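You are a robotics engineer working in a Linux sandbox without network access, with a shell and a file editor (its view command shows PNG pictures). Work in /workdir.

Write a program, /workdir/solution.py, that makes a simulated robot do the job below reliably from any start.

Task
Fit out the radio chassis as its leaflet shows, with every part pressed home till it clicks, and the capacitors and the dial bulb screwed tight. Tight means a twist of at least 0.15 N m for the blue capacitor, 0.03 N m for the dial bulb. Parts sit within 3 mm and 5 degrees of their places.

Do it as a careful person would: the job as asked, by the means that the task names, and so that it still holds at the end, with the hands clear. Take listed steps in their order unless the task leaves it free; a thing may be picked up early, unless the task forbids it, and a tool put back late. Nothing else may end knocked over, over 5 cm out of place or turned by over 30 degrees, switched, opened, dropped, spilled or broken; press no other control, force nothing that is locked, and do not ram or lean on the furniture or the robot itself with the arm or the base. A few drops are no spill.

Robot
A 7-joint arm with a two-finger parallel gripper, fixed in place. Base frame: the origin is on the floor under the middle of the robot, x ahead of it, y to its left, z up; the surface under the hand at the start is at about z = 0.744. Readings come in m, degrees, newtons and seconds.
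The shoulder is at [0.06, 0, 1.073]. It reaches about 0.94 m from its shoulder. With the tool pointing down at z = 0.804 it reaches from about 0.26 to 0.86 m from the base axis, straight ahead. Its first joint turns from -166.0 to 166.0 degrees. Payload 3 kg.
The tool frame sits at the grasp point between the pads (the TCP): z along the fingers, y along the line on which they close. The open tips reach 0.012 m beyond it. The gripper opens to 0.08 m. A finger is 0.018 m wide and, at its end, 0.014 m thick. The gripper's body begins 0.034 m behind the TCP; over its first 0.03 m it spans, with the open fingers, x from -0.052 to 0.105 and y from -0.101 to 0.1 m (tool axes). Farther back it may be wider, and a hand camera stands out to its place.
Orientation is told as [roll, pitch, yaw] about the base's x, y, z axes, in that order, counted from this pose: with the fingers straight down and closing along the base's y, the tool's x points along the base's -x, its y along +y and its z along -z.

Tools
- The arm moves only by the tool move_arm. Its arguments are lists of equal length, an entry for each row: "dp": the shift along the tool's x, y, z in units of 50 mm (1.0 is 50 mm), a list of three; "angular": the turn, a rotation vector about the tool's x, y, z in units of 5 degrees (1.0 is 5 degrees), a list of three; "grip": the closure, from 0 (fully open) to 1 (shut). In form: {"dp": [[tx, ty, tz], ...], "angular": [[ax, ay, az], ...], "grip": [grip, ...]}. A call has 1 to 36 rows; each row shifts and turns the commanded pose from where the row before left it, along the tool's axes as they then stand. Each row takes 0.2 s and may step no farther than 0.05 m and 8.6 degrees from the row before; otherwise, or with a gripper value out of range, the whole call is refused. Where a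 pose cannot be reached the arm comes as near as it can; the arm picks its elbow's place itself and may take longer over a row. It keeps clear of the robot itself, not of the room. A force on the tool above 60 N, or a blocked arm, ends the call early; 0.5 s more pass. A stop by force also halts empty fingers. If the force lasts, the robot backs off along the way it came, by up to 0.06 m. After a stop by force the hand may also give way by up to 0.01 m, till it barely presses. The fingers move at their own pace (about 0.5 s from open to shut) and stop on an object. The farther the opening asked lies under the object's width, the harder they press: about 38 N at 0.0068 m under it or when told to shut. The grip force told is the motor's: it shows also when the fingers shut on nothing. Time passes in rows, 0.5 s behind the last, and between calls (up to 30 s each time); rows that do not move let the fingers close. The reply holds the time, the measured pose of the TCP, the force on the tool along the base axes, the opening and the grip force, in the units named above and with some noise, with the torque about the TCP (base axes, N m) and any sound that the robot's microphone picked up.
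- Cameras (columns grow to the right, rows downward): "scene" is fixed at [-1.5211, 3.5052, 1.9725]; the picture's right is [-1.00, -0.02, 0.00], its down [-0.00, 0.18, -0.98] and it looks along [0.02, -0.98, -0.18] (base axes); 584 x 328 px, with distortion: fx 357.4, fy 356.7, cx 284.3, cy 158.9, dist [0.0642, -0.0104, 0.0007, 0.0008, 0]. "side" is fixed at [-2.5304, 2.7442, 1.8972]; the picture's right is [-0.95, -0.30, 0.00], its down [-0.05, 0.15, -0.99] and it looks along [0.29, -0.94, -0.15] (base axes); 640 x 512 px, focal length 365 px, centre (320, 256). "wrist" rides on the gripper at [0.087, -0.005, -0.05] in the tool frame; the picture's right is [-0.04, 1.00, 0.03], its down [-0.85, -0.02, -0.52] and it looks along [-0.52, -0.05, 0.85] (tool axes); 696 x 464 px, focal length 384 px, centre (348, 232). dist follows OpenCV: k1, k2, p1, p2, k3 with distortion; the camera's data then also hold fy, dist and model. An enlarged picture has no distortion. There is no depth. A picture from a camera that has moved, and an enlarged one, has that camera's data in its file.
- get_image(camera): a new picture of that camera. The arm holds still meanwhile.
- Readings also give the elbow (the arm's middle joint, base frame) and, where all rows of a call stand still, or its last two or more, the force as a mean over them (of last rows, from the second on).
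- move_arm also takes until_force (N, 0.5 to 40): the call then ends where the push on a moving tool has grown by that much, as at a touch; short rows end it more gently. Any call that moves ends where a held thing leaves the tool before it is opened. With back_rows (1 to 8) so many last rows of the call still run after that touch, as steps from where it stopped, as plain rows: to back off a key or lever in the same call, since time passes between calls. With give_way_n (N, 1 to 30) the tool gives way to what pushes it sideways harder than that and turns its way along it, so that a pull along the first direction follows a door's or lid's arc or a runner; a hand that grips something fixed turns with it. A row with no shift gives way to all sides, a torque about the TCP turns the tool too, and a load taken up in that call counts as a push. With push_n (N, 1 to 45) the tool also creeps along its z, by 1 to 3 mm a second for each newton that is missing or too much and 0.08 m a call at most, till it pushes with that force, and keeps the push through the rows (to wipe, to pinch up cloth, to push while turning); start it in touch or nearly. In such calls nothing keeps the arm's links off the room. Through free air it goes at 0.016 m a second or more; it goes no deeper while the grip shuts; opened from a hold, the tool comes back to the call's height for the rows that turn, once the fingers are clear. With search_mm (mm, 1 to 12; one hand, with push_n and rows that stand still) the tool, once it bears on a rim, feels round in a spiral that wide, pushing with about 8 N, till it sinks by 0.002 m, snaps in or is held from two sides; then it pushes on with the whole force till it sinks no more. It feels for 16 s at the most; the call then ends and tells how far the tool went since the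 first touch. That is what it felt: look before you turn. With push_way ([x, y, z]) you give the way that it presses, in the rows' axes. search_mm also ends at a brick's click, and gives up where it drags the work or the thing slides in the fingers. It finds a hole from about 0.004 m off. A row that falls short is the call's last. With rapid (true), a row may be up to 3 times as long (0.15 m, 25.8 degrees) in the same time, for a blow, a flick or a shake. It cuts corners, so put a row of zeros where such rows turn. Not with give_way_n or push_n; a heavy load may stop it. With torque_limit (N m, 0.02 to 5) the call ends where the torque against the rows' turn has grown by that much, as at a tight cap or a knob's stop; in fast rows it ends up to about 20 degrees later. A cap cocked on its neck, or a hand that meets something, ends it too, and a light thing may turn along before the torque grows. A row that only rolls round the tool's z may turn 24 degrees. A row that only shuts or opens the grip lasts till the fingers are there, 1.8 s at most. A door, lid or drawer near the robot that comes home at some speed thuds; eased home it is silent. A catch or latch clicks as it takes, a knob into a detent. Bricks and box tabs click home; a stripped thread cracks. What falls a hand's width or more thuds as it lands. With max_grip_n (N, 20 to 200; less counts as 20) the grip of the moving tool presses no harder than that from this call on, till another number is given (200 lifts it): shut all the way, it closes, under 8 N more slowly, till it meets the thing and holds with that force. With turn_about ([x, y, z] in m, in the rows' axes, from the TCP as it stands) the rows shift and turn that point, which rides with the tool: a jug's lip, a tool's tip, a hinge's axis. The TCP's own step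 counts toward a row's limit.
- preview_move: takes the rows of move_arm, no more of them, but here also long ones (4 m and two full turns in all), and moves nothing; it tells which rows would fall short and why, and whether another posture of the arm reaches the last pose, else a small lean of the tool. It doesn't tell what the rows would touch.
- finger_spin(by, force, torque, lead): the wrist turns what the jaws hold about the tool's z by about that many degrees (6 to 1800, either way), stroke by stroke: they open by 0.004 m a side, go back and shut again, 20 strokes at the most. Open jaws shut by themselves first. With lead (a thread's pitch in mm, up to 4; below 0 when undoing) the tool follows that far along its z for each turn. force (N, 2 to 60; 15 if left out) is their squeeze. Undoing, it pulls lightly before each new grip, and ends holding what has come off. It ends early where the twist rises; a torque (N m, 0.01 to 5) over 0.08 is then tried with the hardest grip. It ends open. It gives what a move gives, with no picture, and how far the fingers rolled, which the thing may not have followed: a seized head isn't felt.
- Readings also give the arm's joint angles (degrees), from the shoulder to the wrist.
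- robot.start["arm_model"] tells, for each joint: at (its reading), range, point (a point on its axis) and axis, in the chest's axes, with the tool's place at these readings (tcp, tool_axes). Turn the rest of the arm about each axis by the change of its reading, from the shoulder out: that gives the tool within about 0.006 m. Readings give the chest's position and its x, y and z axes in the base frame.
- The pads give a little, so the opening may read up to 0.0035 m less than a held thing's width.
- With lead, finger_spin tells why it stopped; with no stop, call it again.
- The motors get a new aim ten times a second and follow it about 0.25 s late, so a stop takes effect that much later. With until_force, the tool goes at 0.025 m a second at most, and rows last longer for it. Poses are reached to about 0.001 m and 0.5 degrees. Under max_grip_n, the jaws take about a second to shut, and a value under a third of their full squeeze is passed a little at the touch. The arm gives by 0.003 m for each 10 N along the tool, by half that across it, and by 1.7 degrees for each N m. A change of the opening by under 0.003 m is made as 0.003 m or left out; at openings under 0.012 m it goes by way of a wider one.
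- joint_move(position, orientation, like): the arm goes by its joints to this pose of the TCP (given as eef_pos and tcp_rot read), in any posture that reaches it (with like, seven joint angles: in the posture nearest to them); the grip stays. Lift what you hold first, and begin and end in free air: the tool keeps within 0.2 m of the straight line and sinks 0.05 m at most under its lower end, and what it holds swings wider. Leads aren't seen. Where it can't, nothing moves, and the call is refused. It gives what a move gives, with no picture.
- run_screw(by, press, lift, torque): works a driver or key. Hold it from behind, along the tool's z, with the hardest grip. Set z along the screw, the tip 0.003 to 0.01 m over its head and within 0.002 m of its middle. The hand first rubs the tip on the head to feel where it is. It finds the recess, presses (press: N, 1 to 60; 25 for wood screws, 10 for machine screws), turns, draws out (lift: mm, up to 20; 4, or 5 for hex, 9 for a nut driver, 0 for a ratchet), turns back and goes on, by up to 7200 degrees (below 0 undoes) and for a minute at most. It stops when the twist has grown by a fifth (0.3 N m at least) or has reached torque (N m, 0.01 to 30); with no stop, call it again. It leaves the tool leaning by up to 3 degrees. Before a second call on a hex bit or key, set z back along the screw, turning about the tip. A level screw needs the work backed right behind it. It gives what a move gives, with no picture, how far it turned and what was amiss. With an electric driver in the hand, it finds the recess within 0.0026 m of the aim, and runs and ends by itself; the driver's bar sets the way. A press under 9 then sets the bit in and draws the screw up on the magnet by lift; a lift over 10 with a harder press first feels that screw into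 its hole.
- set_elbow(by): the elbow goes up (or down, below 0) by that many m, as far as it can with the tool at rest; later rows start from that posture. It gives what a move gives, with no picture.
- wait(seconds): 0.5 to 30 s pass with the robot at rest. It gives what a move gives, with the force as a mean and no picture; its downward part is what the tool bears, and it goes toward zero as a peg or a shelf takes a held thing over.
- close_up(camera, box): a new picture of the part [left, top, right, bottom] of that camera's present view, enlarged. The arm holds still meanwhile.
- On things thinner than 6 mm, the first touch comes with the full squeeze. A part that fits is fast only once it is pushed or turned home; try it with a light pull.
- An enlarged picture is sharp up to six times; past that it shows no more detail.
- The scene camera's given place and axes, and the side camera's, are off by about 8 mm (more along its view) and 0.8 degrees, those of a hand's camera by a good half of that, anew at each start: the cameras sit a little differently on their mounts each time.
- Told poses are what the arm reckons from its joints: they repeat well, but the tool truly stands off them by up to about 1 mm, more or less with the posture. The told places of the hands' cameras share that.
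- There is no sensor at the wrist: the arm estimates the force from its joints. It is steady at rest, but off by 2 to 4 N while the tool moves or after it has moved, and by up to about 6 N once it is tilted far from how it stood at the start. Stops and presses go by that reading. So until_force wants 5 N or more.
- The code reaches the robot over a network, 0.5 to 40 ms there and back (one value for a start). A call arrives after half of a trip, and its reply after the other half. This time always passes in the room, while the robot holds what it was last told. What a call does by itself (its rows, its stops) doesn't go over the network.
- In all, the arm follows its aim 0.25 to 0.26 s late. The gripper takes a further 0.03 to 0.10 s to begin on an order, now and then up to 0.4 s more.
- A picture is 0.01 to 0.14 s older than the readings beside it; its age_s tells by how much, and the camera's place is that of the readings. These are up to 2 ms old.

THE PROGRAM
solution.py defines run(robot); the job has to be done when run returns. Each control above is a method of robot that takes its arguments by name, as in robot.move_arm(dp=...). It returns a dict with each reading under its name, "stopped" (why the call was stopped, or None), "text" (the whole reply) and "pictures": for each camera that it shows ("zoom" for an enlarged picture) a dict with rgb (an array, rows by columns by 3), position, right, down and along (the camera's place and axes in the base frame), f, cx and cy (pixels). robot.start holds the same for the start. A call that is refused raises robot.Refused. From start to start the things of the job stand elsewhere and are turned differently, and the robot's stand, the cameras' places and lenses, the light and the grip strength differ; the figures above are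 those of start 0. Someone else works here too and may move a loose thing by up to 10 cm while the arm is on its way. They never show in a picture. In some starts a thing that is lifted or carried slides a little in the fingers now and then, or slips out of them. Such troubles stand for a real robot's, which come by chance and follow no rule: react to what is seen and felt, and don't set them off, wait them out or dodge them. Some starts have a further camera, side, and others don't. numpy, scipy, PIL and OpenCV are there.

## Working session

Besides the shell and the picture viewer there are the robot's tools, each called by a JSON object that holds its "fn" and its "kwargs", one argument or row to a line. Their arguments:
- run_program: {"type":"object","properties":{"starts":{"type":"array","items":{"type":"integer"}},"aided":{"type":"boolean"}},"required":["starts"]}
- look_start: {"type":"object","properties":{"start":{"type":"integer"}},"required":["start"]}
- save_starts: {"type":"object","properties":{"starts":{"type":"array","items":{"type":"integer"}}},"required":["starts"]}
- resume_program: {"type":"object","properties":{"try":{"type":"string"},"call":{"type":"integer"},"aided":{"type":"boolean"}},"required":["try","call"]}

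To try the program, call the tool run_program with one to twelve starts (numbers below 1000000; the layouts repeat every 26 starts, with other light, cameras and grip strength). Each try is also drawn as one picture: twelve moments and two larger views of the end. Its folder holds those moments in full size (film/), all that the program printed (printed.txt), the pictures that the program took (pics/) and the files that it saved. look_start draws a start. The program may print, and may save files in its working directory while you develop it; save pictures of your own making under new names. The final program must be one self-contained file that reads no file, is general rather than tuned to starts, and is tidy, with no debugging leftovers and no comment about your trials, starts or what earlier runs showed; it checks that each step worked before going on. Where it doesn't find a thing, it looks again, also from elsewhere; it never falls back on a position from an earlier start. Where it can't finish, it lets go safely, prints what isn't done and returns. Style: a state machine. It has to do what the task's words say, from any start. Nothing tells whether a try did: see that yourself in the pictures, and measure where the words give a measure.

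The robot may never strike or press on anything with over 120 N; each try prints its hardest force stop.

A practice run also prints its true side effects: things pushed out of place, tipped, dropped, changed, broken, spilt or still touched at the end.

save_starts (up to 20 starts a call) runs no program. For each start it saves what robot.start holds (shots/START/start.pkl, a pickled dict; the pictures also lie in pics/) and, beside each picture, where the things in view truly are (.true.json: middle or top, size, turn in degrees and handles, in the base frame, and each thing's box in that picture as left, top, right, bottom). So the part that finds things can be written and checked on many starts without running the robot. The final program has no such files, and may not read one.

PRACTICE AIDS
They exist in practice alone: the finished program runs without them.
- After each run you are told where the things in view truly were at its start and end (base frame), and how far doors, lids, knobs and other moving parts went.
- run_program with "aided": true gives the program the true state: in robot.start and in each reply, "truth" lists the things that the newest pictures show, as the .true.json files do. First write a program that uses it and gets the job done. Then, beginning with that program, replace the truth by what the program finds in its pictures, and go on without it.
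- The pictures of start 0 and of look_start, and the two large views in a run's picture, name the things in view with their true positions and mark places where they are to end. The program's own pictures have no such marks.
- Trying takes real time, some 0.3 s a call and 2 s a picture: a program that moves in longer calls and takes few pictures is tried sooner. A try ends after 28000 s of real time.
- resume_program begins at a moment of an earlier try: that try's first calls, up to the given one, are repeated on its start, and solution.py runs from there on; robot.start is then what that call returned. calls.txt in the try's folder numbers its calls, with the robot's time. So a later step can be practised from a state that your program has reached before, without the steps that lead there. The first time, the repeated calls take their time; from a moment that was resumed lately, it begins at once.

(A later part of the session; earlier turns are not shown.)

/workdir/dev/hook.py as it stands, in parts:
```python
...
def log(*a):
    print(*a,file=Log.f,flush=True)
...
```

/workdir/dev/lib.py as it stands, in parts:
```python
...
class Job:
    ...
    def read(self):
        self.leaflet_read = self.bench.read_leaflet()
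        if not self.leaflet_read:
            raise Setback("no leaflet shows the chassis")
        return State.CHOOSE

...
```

```bash
cd /workdir && for f in runs/0[234]*_start*/log.txt; do awk -v F=$(basename $(dirname $f)) '/^\[/{st=$5" "$6" "$7} /limit at/{print F, st; print "    prev:" substr(p,1,170); print "    " substr($0,1,230)} /#/{p=$0}' $f; done | sed 's/  */ /g' | head -70; ls -d runs/0[234]*_start*/log.txt | wc -l; sed -n 470,484p runs/040_start120/log.txt | cut -c1-200; grep -n "screening can" src/30_parts.py src/60_plan.py src/70_bench.py
```

```text
029_start0 PRESS screening can
 prev: #950 move_arm {'push_n': 26} [554.3 105. 845.5] F [-4.3, -1.2, 27.5] T [-0.04, 0.09, 0.02] w 0.0294 | mean force: [-3.8, -1.1, 26.15]
 #951 move_arm {'push_n': 34} [555. 107.2 843.6] F [-2.8, 3.4, 3.6] T [0.1, 0.11, 0.15] w 0.0296 | mean force: [-5.84, -1.46, 35.57] / stops so far: 1, the hardest at 91 N / stopped in row 4: the force on the tool passed its
029_start0 RECOVER screening can
 prev:[1550s #971 p191 cpu55] RECOVER screening can
 #972 move_arm {'until_force': 7} [560.1 -14.8 844.4] F [-0.2, -0.4, 1.4] T [0.01, 0.03, 0.16] w 0.0294 | stops so far: 2, the hardest at 91 N / stopped in row 2: the force on the tool passed its limit at 60 N (the readings a
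029_start1 PRESS grey valve
 prev: #699 move_arm {'push_n': 26} [717.9 30.3 865.9] F [-3.8, -0.6, 25.8] T [-0.12, 0.22, 0.1] w 0.021 | mean force: [-4.03, -0.47, 24.12]
 #700 move_arm {'push_n': 34} [717.8 30.2 862.1] F [-1.0, -0.7, 0.6] T [0.0, 0.01, 0.08] w 0.021 | mean force: [-4.55, -1.1, 27.93] / heard: snap / stops so far: 1, the hardest at 60 N / stopped in row 3: the force on the to
032_start13 TAMP red valve
 prev: #570 move_arm {'push_n': 18} [569.5 98.1 886.8] F [-0.2, 1.3, 17.4] T [-0.28, 0.1, -0.16] w 0.0 | mean force: [-0.24, 0.93, 15.91]
 #571 move_arm {'push_n': 26} [568.9 98.3 883.2] F [0.0, -0.3, 2.5] T [0.2, 0.15, -0.15] w 0.0 | mean force: [-2.56, 1.16, 22.57] / heard: snap / stopped in row 2: the force on the tool passed its limit at 60 N (the readings
032_start5 TAMP red valve
 prev: #535 move_arm {'push_n': 18} [396.7 267.6 885.5] F [0.1, -1.6, 16.2] T [0.14, 0.02, 0.0] w 0.0 | mean force: [0.02, -1.67, 15.25]
 #536 move_arm {'push_n': 26} [396.1 266.9 881.3] F [0.1, -1.9, 0.3] T [0.17, -0.11, 0.02] w 0.0 | mean force: [-0.35, -1.73, 19.73] / heard: snap / stopped in row 3: the force on the tool passed its limit at 60 N (the readin
032_start8 TAMP glass valve
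 prev: #758 move_arm {'push_n': 10} [525.5 107.5 848.1] F [0.9, -3.9, 7.7] T [-0.11, -0.11, 0.12] w 0.0 | mean force: [1.86, -2.88, 5.81]
 #759 move_arm {'push_n': 18} [525. 107. 844.1] F [0.7, -1.5, -0.4] T [-0.03, 0.02, 0.18] w 0.0 | mean force: [0.48, -4.72, 12.14] / stopped in row 4: the force on the tool passed its limit at 60 N (the readings are from af
032_start8 RECOVER screening can
 prev:[2058s #1292 p237 cpu92] RECOVER screening can
 #1293 move_arm {'until_force': 7} [525.6 -10.9 832.4] F [1.0, -1.1, -0.6] T [0.02, 0.13, -0.01] w 0.03 | stopped in row 2: the force on the tool passed its limit at 60 N (the readings are from after the stop); the commanded 
034_start57 PRESS screening can
 prev: #999 move_arm {'push_n': 45} [295.6 131.3 839.9] F [-6.2, -11.3, 51.7] T [0.04, -0.05, -0.24] w 0.031 | mean force: [-6.18, -10.53, 49.71]
 #1000 move_arm {} [296. 131.2 840.2] F [-1.0, -3.1, -2.8] T [0.05, 0.04, -0.05] w 0.031 | mean force: [-6.71, -10.49, 59.17] / stopped in row 4: the force on the tool passed its limit at 62 N (the readings are from after th
038_start44 INSERT screening can
 prev:[1678s #1066 p213 cpu72] INSERT screening can
 #1077 move_arm {'until_force': 7} [498.7 -58.6 833.1] F [0.3, -0.8, 0.4] T [0.18, -0.11, 0.1] w 0.0305 | stopped in row 16: the force on the tool passed its limit at 60 N (the readings are from after the stop); the commanded
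040_start117 PRESS screening can
 prev: #1075 move_arm {'push_n': 45} [464.6 -28. 845.4] F [-4.7, 5.0, 46.7] T [-0.33, 0.41, 0.08] w 0.0296 | mean force: [-4.69, 4.81, 45.98]
 #1076 move_arm {} [463.1 -28.9 842.3] F [-4.0, 0.2, 5.1] T [0.16, 0.14, 0.18] w 0.0296 | stopped in row 2: the force on the tool passed its limit at 164 N (the readings are from after the stop); the commanded pose is now the
040_start117 PRESS screening can
 prev: #1093 move_arm {'push_n': 26} [582.3 -29.7 842.3] F [-5.8, 1.7, 27.9] T [-0.25, 0.3, 0.36] w 0.0296 | mean force: [-6.01, 1.68, 26.59]
 #1094 move_arm {'until_force': 7} [582.2 -29.6 842.3] F [-1.4, 1.9, -0.8] T [-0.2, -0.2, 0.15] w 0.0294 | stopped in row 2: the force on the tool passed its limit at 60 N (the readings are from after the stop); the commanded
040_start120 PRESS screening can
 prev: #1056 move_arm {'push_n': 42} [604.1 -34.4 840.8] F [-1.6, 3.2, 42.2] T [-0.33, 0.52, -0.24] w 0.0301 | mean force: [-2.58, 3.16, 41.11]
 #1057 move_arm {'push_n': 45} [604.2 -34.5 837.5] F [-3.2, 0.0, 1.3] T [-0.45, 0.04, -0.18] w 0.0304 | mean force: [-2.36, 3.1, 44.65] / stopped in row 4: the force on the tool passed its limit at 60 N (the readings are from
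45
[1673s #1034 p203 cpu73] PRESS screening can
      #1035 move_arm {'push_n': 10} [603.4  87.5 838.2] F [-1.9, -1.8, 10.4] T [-0.22, -0.11, -0.05] w 0.0301 | mean force: [-2.23, -1.71, 9.85]
      #1036 move_arm {'push_n': 18} [603.5  87.5 838.1] F [-4.3, -0.9, 18.9] T [-0.04, -0.06, 0.03] w 0.0301 | mean force: [-4.07, -0.94, 17.63]
      #1037 move_arm {'push_n': 26} [603.5  87.6 838.1] F [-4.4, -2.0, 27.0] T [-0.36, 0.04, -0.01] w 0.0301 | mean force: [-5.32, -1.96, 25.81]
      #1038 move_arm {'until_force': 7} [603.6  87.8 838.1] F [-0.7, -0.8, 1.7] T [-0.22, -0.17, -0.11] w 0.0301 | stopped in row 2: UF
   !! SETBACK the part does not click [0.604 0.088 0.838] [  5.  22.   4. 127.  -4.  30. -22.]
[1677s #1038 p203 cpu73] RECOVER screening can
[1680s #1040 p203 cpu73] INSERT screening can
   held screening can s0.60 tilt 0 (true 0) err [0.5 1.1 0.6] | prior  [1.  0.8 0.9] slid 0.2
   chassis True moved [-0.  -0.1  0.2] -0.02 err [-1.7 -0.2]
   held screening can s0.58 tilt 1 (true 0) err [0.6 0.8 0.6] | prior  [0.3 1.  0.3] slid 0.8
   chassis True moved [-0.1 -0.1 -0.2] -0.04 err [-1.8 -0.3]
      #1051 move_arm {'until_force': 7} [602.3 -35.3 840.9] F [-1.1, 0.6, 4.2] T [-0.51, -0.06, -0.18] w 0.0301 | stopped in row 15: UF
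   short 2.3 aside [0.6 0.4]
[1695s #1051 p205 cpu74] PRESS screening can
src/30_parts.py:23:    "screening can": [("hollow", (0, 14.8)), ("tin", (0, 15.8), (66.3, 15.8)), ("silver", (68.3, 13.6)),
src/60_plan.py:6:         "screening can": (61, (54, 46, 34, 16)), **dict.fromkeys(PRINTED_VALVES, (77, (49, 45, 71, 13)))}
src/70_bench.py:24:            + seats(["coil"] * 2, "coil") + seats(["screening can"] * 3, "glass", 45.3))
```

```bash
cd /workdir && cat src/60_plan.py; sed -n 1,75p src/30_parts.py
```

```text
# ---------------------------------------------------------------- choosing grasps and places

# Heights over the foot (design mm) at which parts are gripped: from the top, then from the side, the best first.
GRIPS = {"dial bulb": (31, (30.5, 23)), "fuse": (None, (19,)), "aerial rod": (None, (50, 30, 70, 10, 90)),
         "capacitor": (64, (56, 48, 38, 22)), "glass valve": (49, (46, 38, 28, 14)), "coil": (56, (50, 44, 35, 21)),
         "screening can": (61, (54, 46, 34, 16)), **dict.fromkeys(PRINTED_VALVES, (77, (49, 45, 71, 13)))}
TIGHTENING = {"dial bulb": (15, 0.06), "capacitor": (20, 0.2)}  # squeeze (N) and twist (N m), with a reserve
FIT, STAND, LAY = range(3)
SLACKS = (7 * MM, 3.5 * MM)


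@dataclass
class Move:
    """Where the hand takes or leaves a part, and how wide it is open there."""
    pose: Pose
    opening: float
    cost: float


@dataclass
class Grasp(Move):
    """A way to take a part, after which it can be fitted, stood up, or only laid down elsewhere."""
    use: int
    width: float


def way_out(axes):
    """The steepest direction along the pads."""
    closing = axes[..., 1]
    return unit(UP - closing[..., 2:] * closing)


def shortfall(gap, least, ample):
    return np.where(gap < least * MM, np.inf, 5 * (np.maximum(ample - gap / MM, 0) / (ample - least)) ** 2)


def hand_tests(arm, scene, poses, openings, leeway=0.0):
    """Functions that give costs for some of the poses, the quickest first: for tight room and for strain."""
    def at(some, out, points):
        return poses[some].shifted(out * way_out(poses.axes[some])).world(points)

    def rough(some, out=0.0):
        return np.where(scene.clearance(at(some, out, ROUGH_BODY), 4 * MM).min(1) > 3 * MM, 0, np.inf)

    def tips(some):
        points = np.hstack([at(some, out, fingers(openings[some])) for out in (0, 0.02)])
        return (0.3 * shortfall(scene.height(points).min(1), 1, 3)
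                + shortfall(scene.to_solids(points, 6 * MM).min(1), 0.7, 6))

    def posture(some):
        joints, strain = arm.model.postures(poses[some], leeway)
        return (0.6 * strain + 0.1 * np.linalg.norm(joints - arm.joints, axis=1)
                + shortfall(arm.model.clearance(joints, scene), 12, 40))

    def body(some):
        points = at(some, 0.0, BODY)
        return (0.3 * shortfall(scene.height(points).min(1), 3, 9) + rough(some, 0.03)
                + shortfall(scene.to_solids(points, 12 * MM).min(1), 3, 12)
                + shortfall(np.minimum(scene.to_walls(points[:, ::3]), to_column(points[:, ::3])).min(1), 8, 30))

    return [rough, posture, tips, body]


def choose(cost, tests):
    """Index and total cost of the best option; the cost is infinite if none passes the tests."""
    totals, order = np.full(len(cost) + 1, np.inf), np.argsort(cost)
    for some in np.split(order, range(50, len(order), 200)):
        running = cost[some]
        for test in tests:
            hopeful = running < totals.min()
            some, running = some[hopeful], running[hopeful]
            if len(some):
                running = running + test(some)
        totals[some] = running
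    return np.argmin(totals), totals.min()


def finger_reach(lean):
    """How far a finger's lowest corner passes the grasp point toward the axis of a part."""
    return TIP * np.cos(np.radians(lean)) + HALF_FINGER * np.abs(np.sin(np.radians(lean)))


def span(kind, skew, along):
    """Middle and width of the part between pads that are skewed against its axis and shifted along themselves."""
    points = kind.skin @ turn("z", skew)
    across = points[np.abs(points[:, 0] - along) < HALF_FINGER + 1.5 * MM * bool(skew), 1]
    return (across.max() + across.min()) / 2, np.ptp(across)


def straight_grasps(kind, lies, cradled):
    """Rows of use, skew, lean toward the top, twist, shift along and across the pads, width and cost.

    Only the corner of a leaning finger fits between the saddles of the fuse's cradle, or between its clips.
    """
    top, sides = GRIPS[kind.name]
    for lean, twist in product((50, 45, 40, 35, 20, 10, 0, -10, -20, -35, -45), (0, 180)):
        lowest = (np.concatenate([FINGER, ROUGH_BODY]) @ (turn("y", lean) @ TOOL_DOWN @ turn("z", twist))[0]).min()
        for rank, grip in enumerate(sides):
            along, over_foot = grip * kind.mm - kind.length / 2, grip * kind.mm + lowest
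            costs = {LAY: 7 + abs(lean) / 45 + 50 * abs(along)}
            if kind.name == "fuse" and abs(lean) <= 20:
                along = np.sign(lean) * MM
                costs = {} if cradled and abs(lean) < 20 else {**costs, FIT: 4 - abs(lean) / 5}
            elif kind.name == "aerial rod" and abs(lean) <= 20 and rank == 0:
                costs[FIT] = abs(lean) / 15
            elif top and lean >= 35 and over_foot > 3.5 * MM:
                costs = {STAND: abs(lean - 46) / 10 + 0.3 * (rank + shortfall(over_foot, 3, 12)) + (2 if lies else 6)}
            for use, cost in costs.items():
                yield use, 0, lean, twist, along, *span(kind, 0, along), cost
    if top and not lies:
        along = top * kind.mm - kind.length / 2
        leaning = [] if kind.name in TIGHTENING else product((76, 64), (0, 180))
        for lean, twist in [(90, 0), *leaning]:
            yield FIT, 0, lean, twist, along, 0, 2 * kind.radius_at(along - 8 * MM), (90 - lean) / 12


def skewed_grasps(kind):
    """Likewise for grasps that take a lying part aslant or by its ends; no finger may slip into a hollow end."""
    for skew, side in product((-60, -45, -30, -15, 15, 30, 45, 60, 90), (-1, 0, 1)):
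        along = side * np.abs(heading(skew)) @ [kind.length / 5, 4 * MM, 0]
        if "hollow" in kind.colours and abs(skew) > 45:
            along = side * (kind.radius - 3 * MM)
            if abs(skew) != (90 if side else 60):
                continue
        middle, width = span(kind, skew, along)
        for lean, twist in product((-45, -35, -20, -10, 0, 10, 20, 35, 45), (0, 180)):
            cost = (9 if skew == 90 else 9.5 + abs(skew) / 25) + abs(side) + abs(lean) / 30
            yield LAY, skew, lean, twist, along, middle, width, cost


def plan_grasp(arm, scene, part, failed=(), seating_cost=lambda held, width: 0):
    """The best grasp for the part that is unlike the failed poses and suits its seat, or None."""
    kind, lies = part.kind, abs(part.axis[2]) < 0.7
    deepest, cradled = max(kind.radius - 3 * MM, 3 * MM), scene.height(part.centre) > kind.radius + 8 * MM
    shapes, rolls, bites = list(straight_grasps(kind, lies, cradled)), range(0, 360, 10), [(deepest, 0)]
    if lies:
        shapes, rolls = shapes + list(skewed_grasps(kind)), (0, -7, 7, -14, 14, -22, 22, -32, 32)
        bites = [(bite, 5 * MM / bite) for bite in {deepest, max(0.35 * kind.radius, 3 * MM), 2 * MM}]
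        bites += [(7 * MM, 0)] * (kind.name == "aerial rod")
    options = np.array([(*shape, roll, *bite, slack) for shape, roll, bite, slack in product(shapes, rolls, bites, SLACKS)
                        if shape[6] + 2 * slack < FULL_OPENING + 2 * MM])
    use, skew, lean, twist, along, across, width, cost, roll, bite, shallow, slack = options.T
    frames = part.frame() @ turn("z", skew) @ turn("x", roll)
    shifts = np.stack([along, across, np.maximum(finger_reach(lean) - bite, 0) * (lies | (use == LAY))], 1)
    poses = Pose(part.centre + (frames @ shifts[..., None])[..., 0], frames @ turn("y", lean) @ TOOL_DOWN @ turn("z", twist))
    openings = np.minimum(width + 2 * slack, FULL_OPENING)
    cost = np.where(poses.axes[:, 2, 2] < -0.55, cost + shallow + 7 * np.abs(poses.axes[:, 2, 1]), np.inf)
    for pose in failed:
        unlike = (np.linalg.norm(poses.position - pose.position, axis=1) / 0.012
                  + angle_between(poses.axes[..., 2], pose.axes[:, 2]) / 25)
        cost += 5 * np.exp(-unlike ** 2) * (poses.axes[..., 1] @ pose.axes[:, 1]) ** 8
    _, first, alike = np.unique([use, lean, twist, bite], axis=1, return_index=True, return_inverse=True)
    at_seat = cache(lambda i: seating_cost(poses[i].to_tool(part), width[i]) if use[i] == FIT else 0)
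    tests = hand_tests(arm, scene, poses, openings) + [
        lambda some: [0 if use[i] != LAY or can_lay(poses[i], part, openings[i]) else np.inf for i in some],
        lambda some: list(map(at_seat, first[alike.ravel()[some]]))]
    best, total = choose(cost, tests)
    return Grasp(poses[best], openings[best], total, int(use[best]), width[best]) if np.isfinite(total) else None


def attitude(held, axis, upward):
    """Axes of the tool that turn the held part's axis that way; if it lies, that side of the tool is up."""
    toward = upward + np.array([0.001, 0, -0.1]) if abs(axis[2]) < 0.7 else np.array([0.0, 1.0, 0.0])
    return replace(held, axis=axis).frame() @ held.frame(toward).T


def can_lay(pose, part, opening):
    """Whether the hand that takes the part at that pose clears the table when it lays the part down."""
    held = pose.to_tool(part)
    hand = np.concatenate([fingers(opening), BODY + 2 * MM * UP])
    return ((hand - held.centre) @ attitude(held, heading(0), pose.axes[2])[2]).min() > 1.2 * MM - part.kind.radius


def plan_seating(arm, scene, held, width, seated, blindness, leeway):
    """The best pose of the hand that has the held part where the seated one is to be, or None."""
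    clipped = held.kind.name in CLIPPED
    yaw, slack = np.array(list(product(range(0, 360, 180 if clipped else 10), SLACKS))).T
    axes = turn("z", yaw) @ attitude(held, seated.axis, -UP)
    poses, openings = Pose(seated.centre - axes @ held.centre, axes), width + 2 * slack
    tests = hand_tests(arm, scene, poses.shifted(UP * 3 * MM * clipped), openings, leeway)
    tests.append(lambda some: [3 * blindness(poses[i].shifted(0.02 * UP)) for i in some])
    best, total = choose(1.0 * (slack < 5 * MM), tests)
    return Move(poses[best], openings[best], total) if np.isfinite(total) else None


def plan_drawing(arm, scene, chassis, shift):
    """The best hold on the core of the chassis's transformer for drawing it by the shift, or None."""
    poses = Pose(chassis.world([(100, 64, 108)] * 2), turn("z", chassis.yaw + np.array([0, 180])) @ TOOL_DOWN)
    openings = np.full(len(poses), 0.05)
    best, total = choose(arm.model.postures(poses.shifted(shift), LEEWAY)[1], hand_tests(arm, scene, poses, openings))
    return Move(poses[best], openings[best], total) if np.isfinite(total) else None


def free_spots(scene, near, used):
    """The best places on the table for setting a part down and taking it again, and their costs."""
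    table = scene.table
    spots = Grid(table.frame.origin, turn("z", table.frame.yaw), (-0.5, 0.5), table.low[1] + [0.09, 0.45], 0.03)
    spots = spots.points().reshape(-1, 3)
    cost = (1.5 * shortfall(scene.to_solids(spots + 0.01 * UP, 0.11), 50, 110) + 2 * flat_distance(spots, near)
            + 1.5 * shortfall(table.margins(spots).min(1), 85, 170)
            + np.interp(flat_distance(spots, SHOULDER), (0.41, 0.46, 0.62, 0.75), (0.7, 0, 0, 1.3), np.inf, np.inf)
            + sum(1.5 * (flat_distance(spots, place) < 0.04) for place in used))
    best = np.argsort(cost)[:60]
    return spots[best], cost[best]


def plan_setting_down(arm, scene, held, upright, spots, cost):
    """The best pose of the hand that stands or lays the held part on one of the spots, or None.

    A laid part leaves room for the leaning grasp that stands it up, and would roll along the table's edge.
    """
    spot, yaw = np.array(list(product(range(len(spots)), range(0, 360, 15)))).T
    axes = turn("z", yaw) @ attitude(held, UP if upright else heading(0), arm.pose.axes[2])
    centres = spots[spot] + UP * (held.kind.length / 2 if upright else held.kind.radius)
    poses = Pose(centres - axes @ held.centre, axes)
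    openings = np.full(len(poses), min(arm.width + 2 * SLACKS[0], FULL_OPENING))
    cost, tests = cost[spot], hand_tests(arm, scene, poses.shifted(3 * MM * UP * (not upright)), openings)
    if not upright:
        lean = 20 if held.kind.name in CLIPPED else 45
        again = Pose(spots[spot] + 0.02 * (UP + heading(yaw)), turn("z", yaw) @ turn("y", lean) @ TOOL_DOWN)
        cost = cost + 2 * (heading(yaw) @ heading(scene.table.frame.yaw)) ** 2
        tests += hand_tests(arm, scene, again, openings)
    best, total = choose(cost, tests)
    return Move(poses[best], openings[best], total) if np.isfinite(total) else None
# ---------------------------------------------------------------- the parts
# Every part is round: its profile lists (height over the foot, radius) in design mm, band by band.

def big_valve(colour):
    return [("black", (0, 11), (2, 12.8), (11, 12.8), (12, 14.3), (21.5, 14.3)),
            (colour, (41, 16.5), (52, 16.5), (64, 11.5), (74, 11.5), (78.3, 8), (80, 4)),
            ("brass", (87, 4))]


PROFILES = {
    "dial bulb": [("brass", (0, 3.4), (1.3, 4.8), (13, 4.8)), ("cream", (16, 6.8), (28, 6.8), (31, 5.3), (34, 2))],
    "fuse": [("silver", (0, 5), (9, 5)), ("cream", (29, 5)), ("silver", (38, 5))],
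    "aerial rod": [("black", (0, 5), (20, 5)), ("copper", (36, 5)), ("black", (64, 5)),
                   ("copper", (80, 5)), ("black", (100, 5))],
    "red valve": big_valve("red"),
    "gold valve": big_valve("gold"),
    "grey valve": big_valve("grey"),
    "capacitor": [("silver", (0, 6.5), (1.8, 8), (9, 8)), ("blue", (9, 13.9), (68, 13.9)),
                  ("silver", (70.5, 13.6), (72, 12))],
    "glass valve": [("silver", (0, 9), (1.8, 10.4), (12, 10.4)), ("glass", (16, 10.4)),
                    ("anode", (43.5, 10.4)), ("glass", (49.5, 10.4), (53, 8), (56, 3), (60, 1))],
    "coil": [("brown", (0, 7.2), (2, 8.8), (9, 8.8)), ("copper", (9, 16), (61, 16), (64, 13))],
    "screening can": [("hollow", (0, 14.8)), ("tin", (0, 15.8), (66.3, 15.8)), ("silver", (68.3, 13.6)),
                      ("tin", (68.3, 6.5)), ("hole", (68.3, 0.1))],
}
COLOURS = {  # mean and spread of the tones, counted from the picture's lightness and the hue of the plate
    "black": ((-0.95, 0.15, 0.05), (0.32, 0.22, 0.15)), "grey": ((-0.38, 0.01, -0.05), (0.25, 0.09, 0.07)),
    "silver": ((-0.05, 0.08, 0.01), (0.36, 0.18, 0.16)), "tin": ((0.02, 0.06, 0.0), (0.36, 0.16, 0.13)),
    "glass": ((-0.38, 0.28, 0.19), (0.27, 0.23, 0.2)), "cream": ((0.33, 0.06, 0.06), (0.25, 0.08, 0.08)),
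    "brass": ((-0.38, 0.4, 0.56), (0.36, 0.24, 0.23)), "gold": ((-0.32, 0.41, 0.89), (0.32, 0.16, 0.2)),
    "copper": ((-0.55, 0.93, 0.65), (0.4, 0.26, 0.22)), "red": ((-0.52, 1.41, 0.53), (0.28, 0.26, 0.22)),
    "blue": ((-0.56, -0.46, -0.53), (0.3, 0.19, 0.13)), "hole": ((-1.3, 0.18, 0.05), (0.35, 0.2, 0.2)),
    "brown": ((-0.84, 0.56, 0.31), (0.38, 0.25, 0.23)), "anode": ((-0.45, 0.17, 0.1), (0.25, 0.21, 0.18)),
    "hollow": ((-0.9, 0.2, 0.1), (0.35, 0.25, 0.2)), "mirrored wood": ((-0.15, 0.4, 0.38), (0.36, 0.33, 0.36)),
}


class Kind:
    """The shape of one kind of part in metres, with heights counted from its middle."""
    CELL = 0.5 * MM

    def __init__(self, name, scale):
        self.name, self.mm = name, MM * scale
        corners = [(colour, *corner) for colour, *band in PROFILES[name] for corner in band]
        corners = [(corners[0][0], 0, 0)] + corners + [(*corners[-1][:2], 0)]
        self.colours = np.array([c[0] for c in corners[1:]])
        self.length = corners[-1][1] * self.mm
        self.profile = np.array([c[1:] for c in corners]) * self.mm - [self.length / 2, 0]
        self.radius = self.profile[:, 1].max()
        self.normals = unit(np.diff(self.profile, axis=0))[:, ::-1] * [-1, 1]
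        self.spacing = self.length / 40 + self.radius / 10
        self.spread_samples()
        heights, radii = np.ogrid[-0.15:0.15:self.CELL, 0:0.15:self.CELL]
        inside = radii < self.radius_at(heights)
        self.distances = self.CELL * (ndimage.distance_transform_edt(~inside) - ndimage.distance_transform_edt(inside))

    def spread_samples(self):
        """Places along the flanks and around the rims, where edges may show, and all over the skin."""
        run = np.append(0, np.cumsum(np.linalg.norm(np.diff(self.profile, axis=0), axis=1)))
        at = np.arange(self.spacing / 2, run[-1], self.spacing)
        face = np.searchsorted(run, at) - 1
        places = np.stack([np.interp(at, run, p) for p in self.profile.T], 1)
        self.flank, self.flank_face = (a[self.normals[face, 1] > 0.1] for a in (places, face))
        self.rim_corner, self.rim_angle = self.go_round(self.profile)
        place, angle = self.go_round(places)
        self.skin, self.skin_normals = revolve(places[place], angle), revolve(self.normals[face[place]], angle)
        bands, self.skin_band = np.unique(self.colours[face[place]], return_inverse=True)
        self.skin_tones = np.array([COLOURS[band] for band in bands])[self.skin_band]
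        self.skin_mirrors = bands[self.skin_band] == "tin"

    def go_round(self, places):
        """Indices of the places and angles, evenly spaced around the circles through the places."""
        counts = (2 * np.pi * places[:, 1] / self.spacing).astype(int)
        angles = [2 * np.pi * (np.arange(n) + 0.5) / max(n, 1) for n in counts]
        return np.repeat(np.arange(len(counts)), counts), np.concatenate(angles)
```

```bash
cd /workdir && cat > dev/snaps.py <<'E'
import sys,re,glob,collections
D=collections.defaultdict(list)
for f in sorted(glob.glob('/workdir/runs/0[2-9]*/log.txt')):
    if '032' in f or '022' in f: continue
    for b in re.split(r'\n(?=\[)',open(f).read()):
        h=b.split('\n')[0]
        if ' PRESS ' not in h: continue
        name=h.split(' PRESS ')[1]
        L=[l for l in b.split('\n') if 'move_arm' in l]
        s=[l for l in L if 'snap' in l]
        if s:
            m=re.findall(r"push_n': (\d+)",s[0]); D[name].append(m[0] if m else '53')
            if not m or m[0]=='45': print(f.split('/')[3],name,[re.findall(r'mean force: \[.*?, .*?, (.*?)\]',l) for l in L])
        elif not L or 'push_n' not in b: D[name].append('0')
        else:
            D[name].append('fail')
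            if 'can' not in name: print('FAIL',f.split('/')[3],name,[re.findall(r"\} \[(.*?)\] F (\[.*?\])",l) for l in L][-3:])
for k,v in D.items(): print(k,sorted(collections.Counter(v).items()))
E
python3 dev/snaps.py | cut -c1-300 | head -50; sed -n '/^\[1554s/,/^\[1620s/p' runs/040_start120/log.txt | cut -c1-220 | head -50
```

```text
FAIL 040_start120 coil [[('602.7 -96.2 842.4', '[-2.9, 6.0, 33.9]')], [('603.9 -94.9 841. ', '[2.0, 7.3, 38.7]')], [('603.4 -95.2 840.9', '[-0.7, 1.4, 2.9]')]]
fuse [('10', 4), ('18', 22), ('26', 3), ('34', 1)]
aerial rod [('0', 18), ('10', 5), ('18', 5), ('26', 3)]
grey valve [('10', 1), ('18', 12), ('26', 13), ('34', 2)]
gold valve [('10', 1), ('18', 12), ('26', 15)]
red valve [('0', 2), ('10', 1), ('18', 10), ('26', 14), ('34', 1)]
glass valve [('0', 5), ('10', 15), ('18', 26), ('26', 38)]
coil [('0', 4), ('10', 7), ('18', 16), ('26', 5), ('34', 9), ('42', 12), ('44', 3), ('fail', 1)]
screening can [('0', 6), ('10', 18), ('18', 22), ('26', 16), ('34', 6), ('42', 14), ('fail', 64)]
[1554s #943 p186 cpu71] INSERT coil
   held coil s0.58 tilt 6 (true 0) err [-0.5  0.1  3.8] | prior  [1.8 0.3 0.4] slid 6.3
   chassis True moved [ 0.3 -0.4  0.3] 0.11 err [-0.9  0.6]
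   held coil s0.71 tilt 0 (true 6) err [-0.6 -0.   3.1] | prior  [-0.5 -0.1  3.6] slid 0.3
   chassis True moved [-0.2 -0.2 -0.1] -0.11 err [-1.1  0.4]
   held coil s0.72 tilt 0 (true 6) err [-1.4  0.4  3.1] | prior  [-1.3  0.6  3.4] slid 0.1
   chassis False moved [0. 0. 0.] 0.0 err [-1.1  0.4]
      #957 move_arm {'until_force': 7} [601.7 -98.1 843.1] F [-1.3, 0.5, 1.9] T [-0.41, 0.04, -0.09] w 0.0302 | stopped in row 10: UF
   short 2.9 aside [ 1.  -0.5]
[1570s #957 p189 cpu71] PRESS coil
      #958 move_arm {'push_n': 10} [601.2 -98.1 843.2] F [-1.7, 0.3, 9.2] T [-0.47, 0.1, -0.09] w 0.0302 | mean force: [-1.32, 0.62, 7.85]
      #959 move_arm {'push_n': 18} [601.2 -97.9 843. ] F [-2.0, 1.2, 17.0] T [-0.49, 0.12, -0.13] w 0.0302 | mean force: [-2.02, 1.34, 15.79]
      #960 move_arm {'push_n': 26} [601.7 -97.6 842.9] F [-3.8, 2.1, 25.5] T [-0.54, 0.28, -0.16] w 0.0302 | mean force: [-3.89, 1.94, 24.81]
      #961 move_arm {'push_n': 34} [602.7 -96.2 842.4] F [-2.9, 6.0, 33.9] T [-0.42, 0.06, -0.13] w 0.0302 | mean force: [-3.39, 4.61, 32.36]
      #962 move_arm {'push_n': 42} [603.9 -94.9 841. ] F [2.0, 7.3, 38.7] T [-0.5, -0.11, -0.14] w 0.0302 | mean force: [0.0, 7.31, 38.79]
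      #963 move_arm {'until_force': 7} [603.4 -95.2 840.9] F [-0.7, 1.4, 2.9] T [-0.46, 0.02, -0.2] w 0.0302 | stopped in row 2: UF
   !! SETBACK the part does not click [ 0.603 -0.095  0.841] [-10.  23.   1. 125.  -8.  35. -46.]
[1578s #963 p189 cpu71] RECOVER coil
[1581s #965 p189 cpu71] INSERT coil
   held coil s0.74 tilt 6 (true 11) err [0.4 0.7 2.5] | prior  [-2.3  0.5  4.6] slid 6.5
   chassis True moved [-0.1  0.1  0. ] 0.05 err [-1.2  0.5]
   held coil s0.68 tilt 0 (true 5) err [-0.3 -0.2  2.1] | prior  [-0.2  0.1  1.8] slid 0.4
   chassis True moved [ 0.3  0.1 -0.1] -0.06 err [-0.8  0.6]
   held coil s0.69 tilt 0 (true 5) err [-0.6  0.3  2.3] | prior  [-0.5  0.3  2.4] slid 0.1
   chassis True moved [-0.2  0.2  0.1] 0.04 err [-1.1  0.8]
      #978 move_arm {'until_force': 7} [600.9 -97.6 841. ] F [0.2, 0.5, -0.5] T [-0.41, -0.08, -0.08] w 0.0302 | stopped in row 10: UF
   short 3.4 aside [ 0.4 -0.3]
[1592s #978 p192 cpu72] PRESS coil
      #979 move_arm {'push_n': 10} [600.3 -97.6 835.5] F [0.5, 1.1, 4.2] T [-0.16, -0.29, 0.0] w 0.0302 | mean force: [1.73, 2.82, 3.29] / heard: snap
[1596s #981 p192 cpu72] CHECK coil
   chassis True moved [-0.1  0.1 -0. ] -0.04 err [-1.1 -0.1]
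   sight check coil s0.67 tilt 0 (true 0) err [-0.7  0.9 -0.5] off [ 0.4  0.1 -0.1]
[1597s #983 p193 cpu72] INSPECT screening can
   saw screening can s0.67 tilt 91 (true 90) err [-0.3 -1.   1.9]
   grasp screening can use1 c3.0 skew-0 lean45 roll0 at [11.  0. 16.] w30.4 open44 xyz [0.403 0.41  0.754]
[1606s #989 p195 cpu72] PICK screening can
   sight pick screening can s0.75 tilt 91 (true 90) err [1.3 0.4 1.8] off [ 1.6  1.4 -0. ]
      #996 move_arm {} [384.4 410.  756.5] F [-0.7, -1.1, 2.2] T [-0.37, 0.29, 0.25] w 0.0304 | mean force: [-0.74, -1.02, 2.08]
[1620s #997 p196 cpu72] SET_DOWN screening can
```

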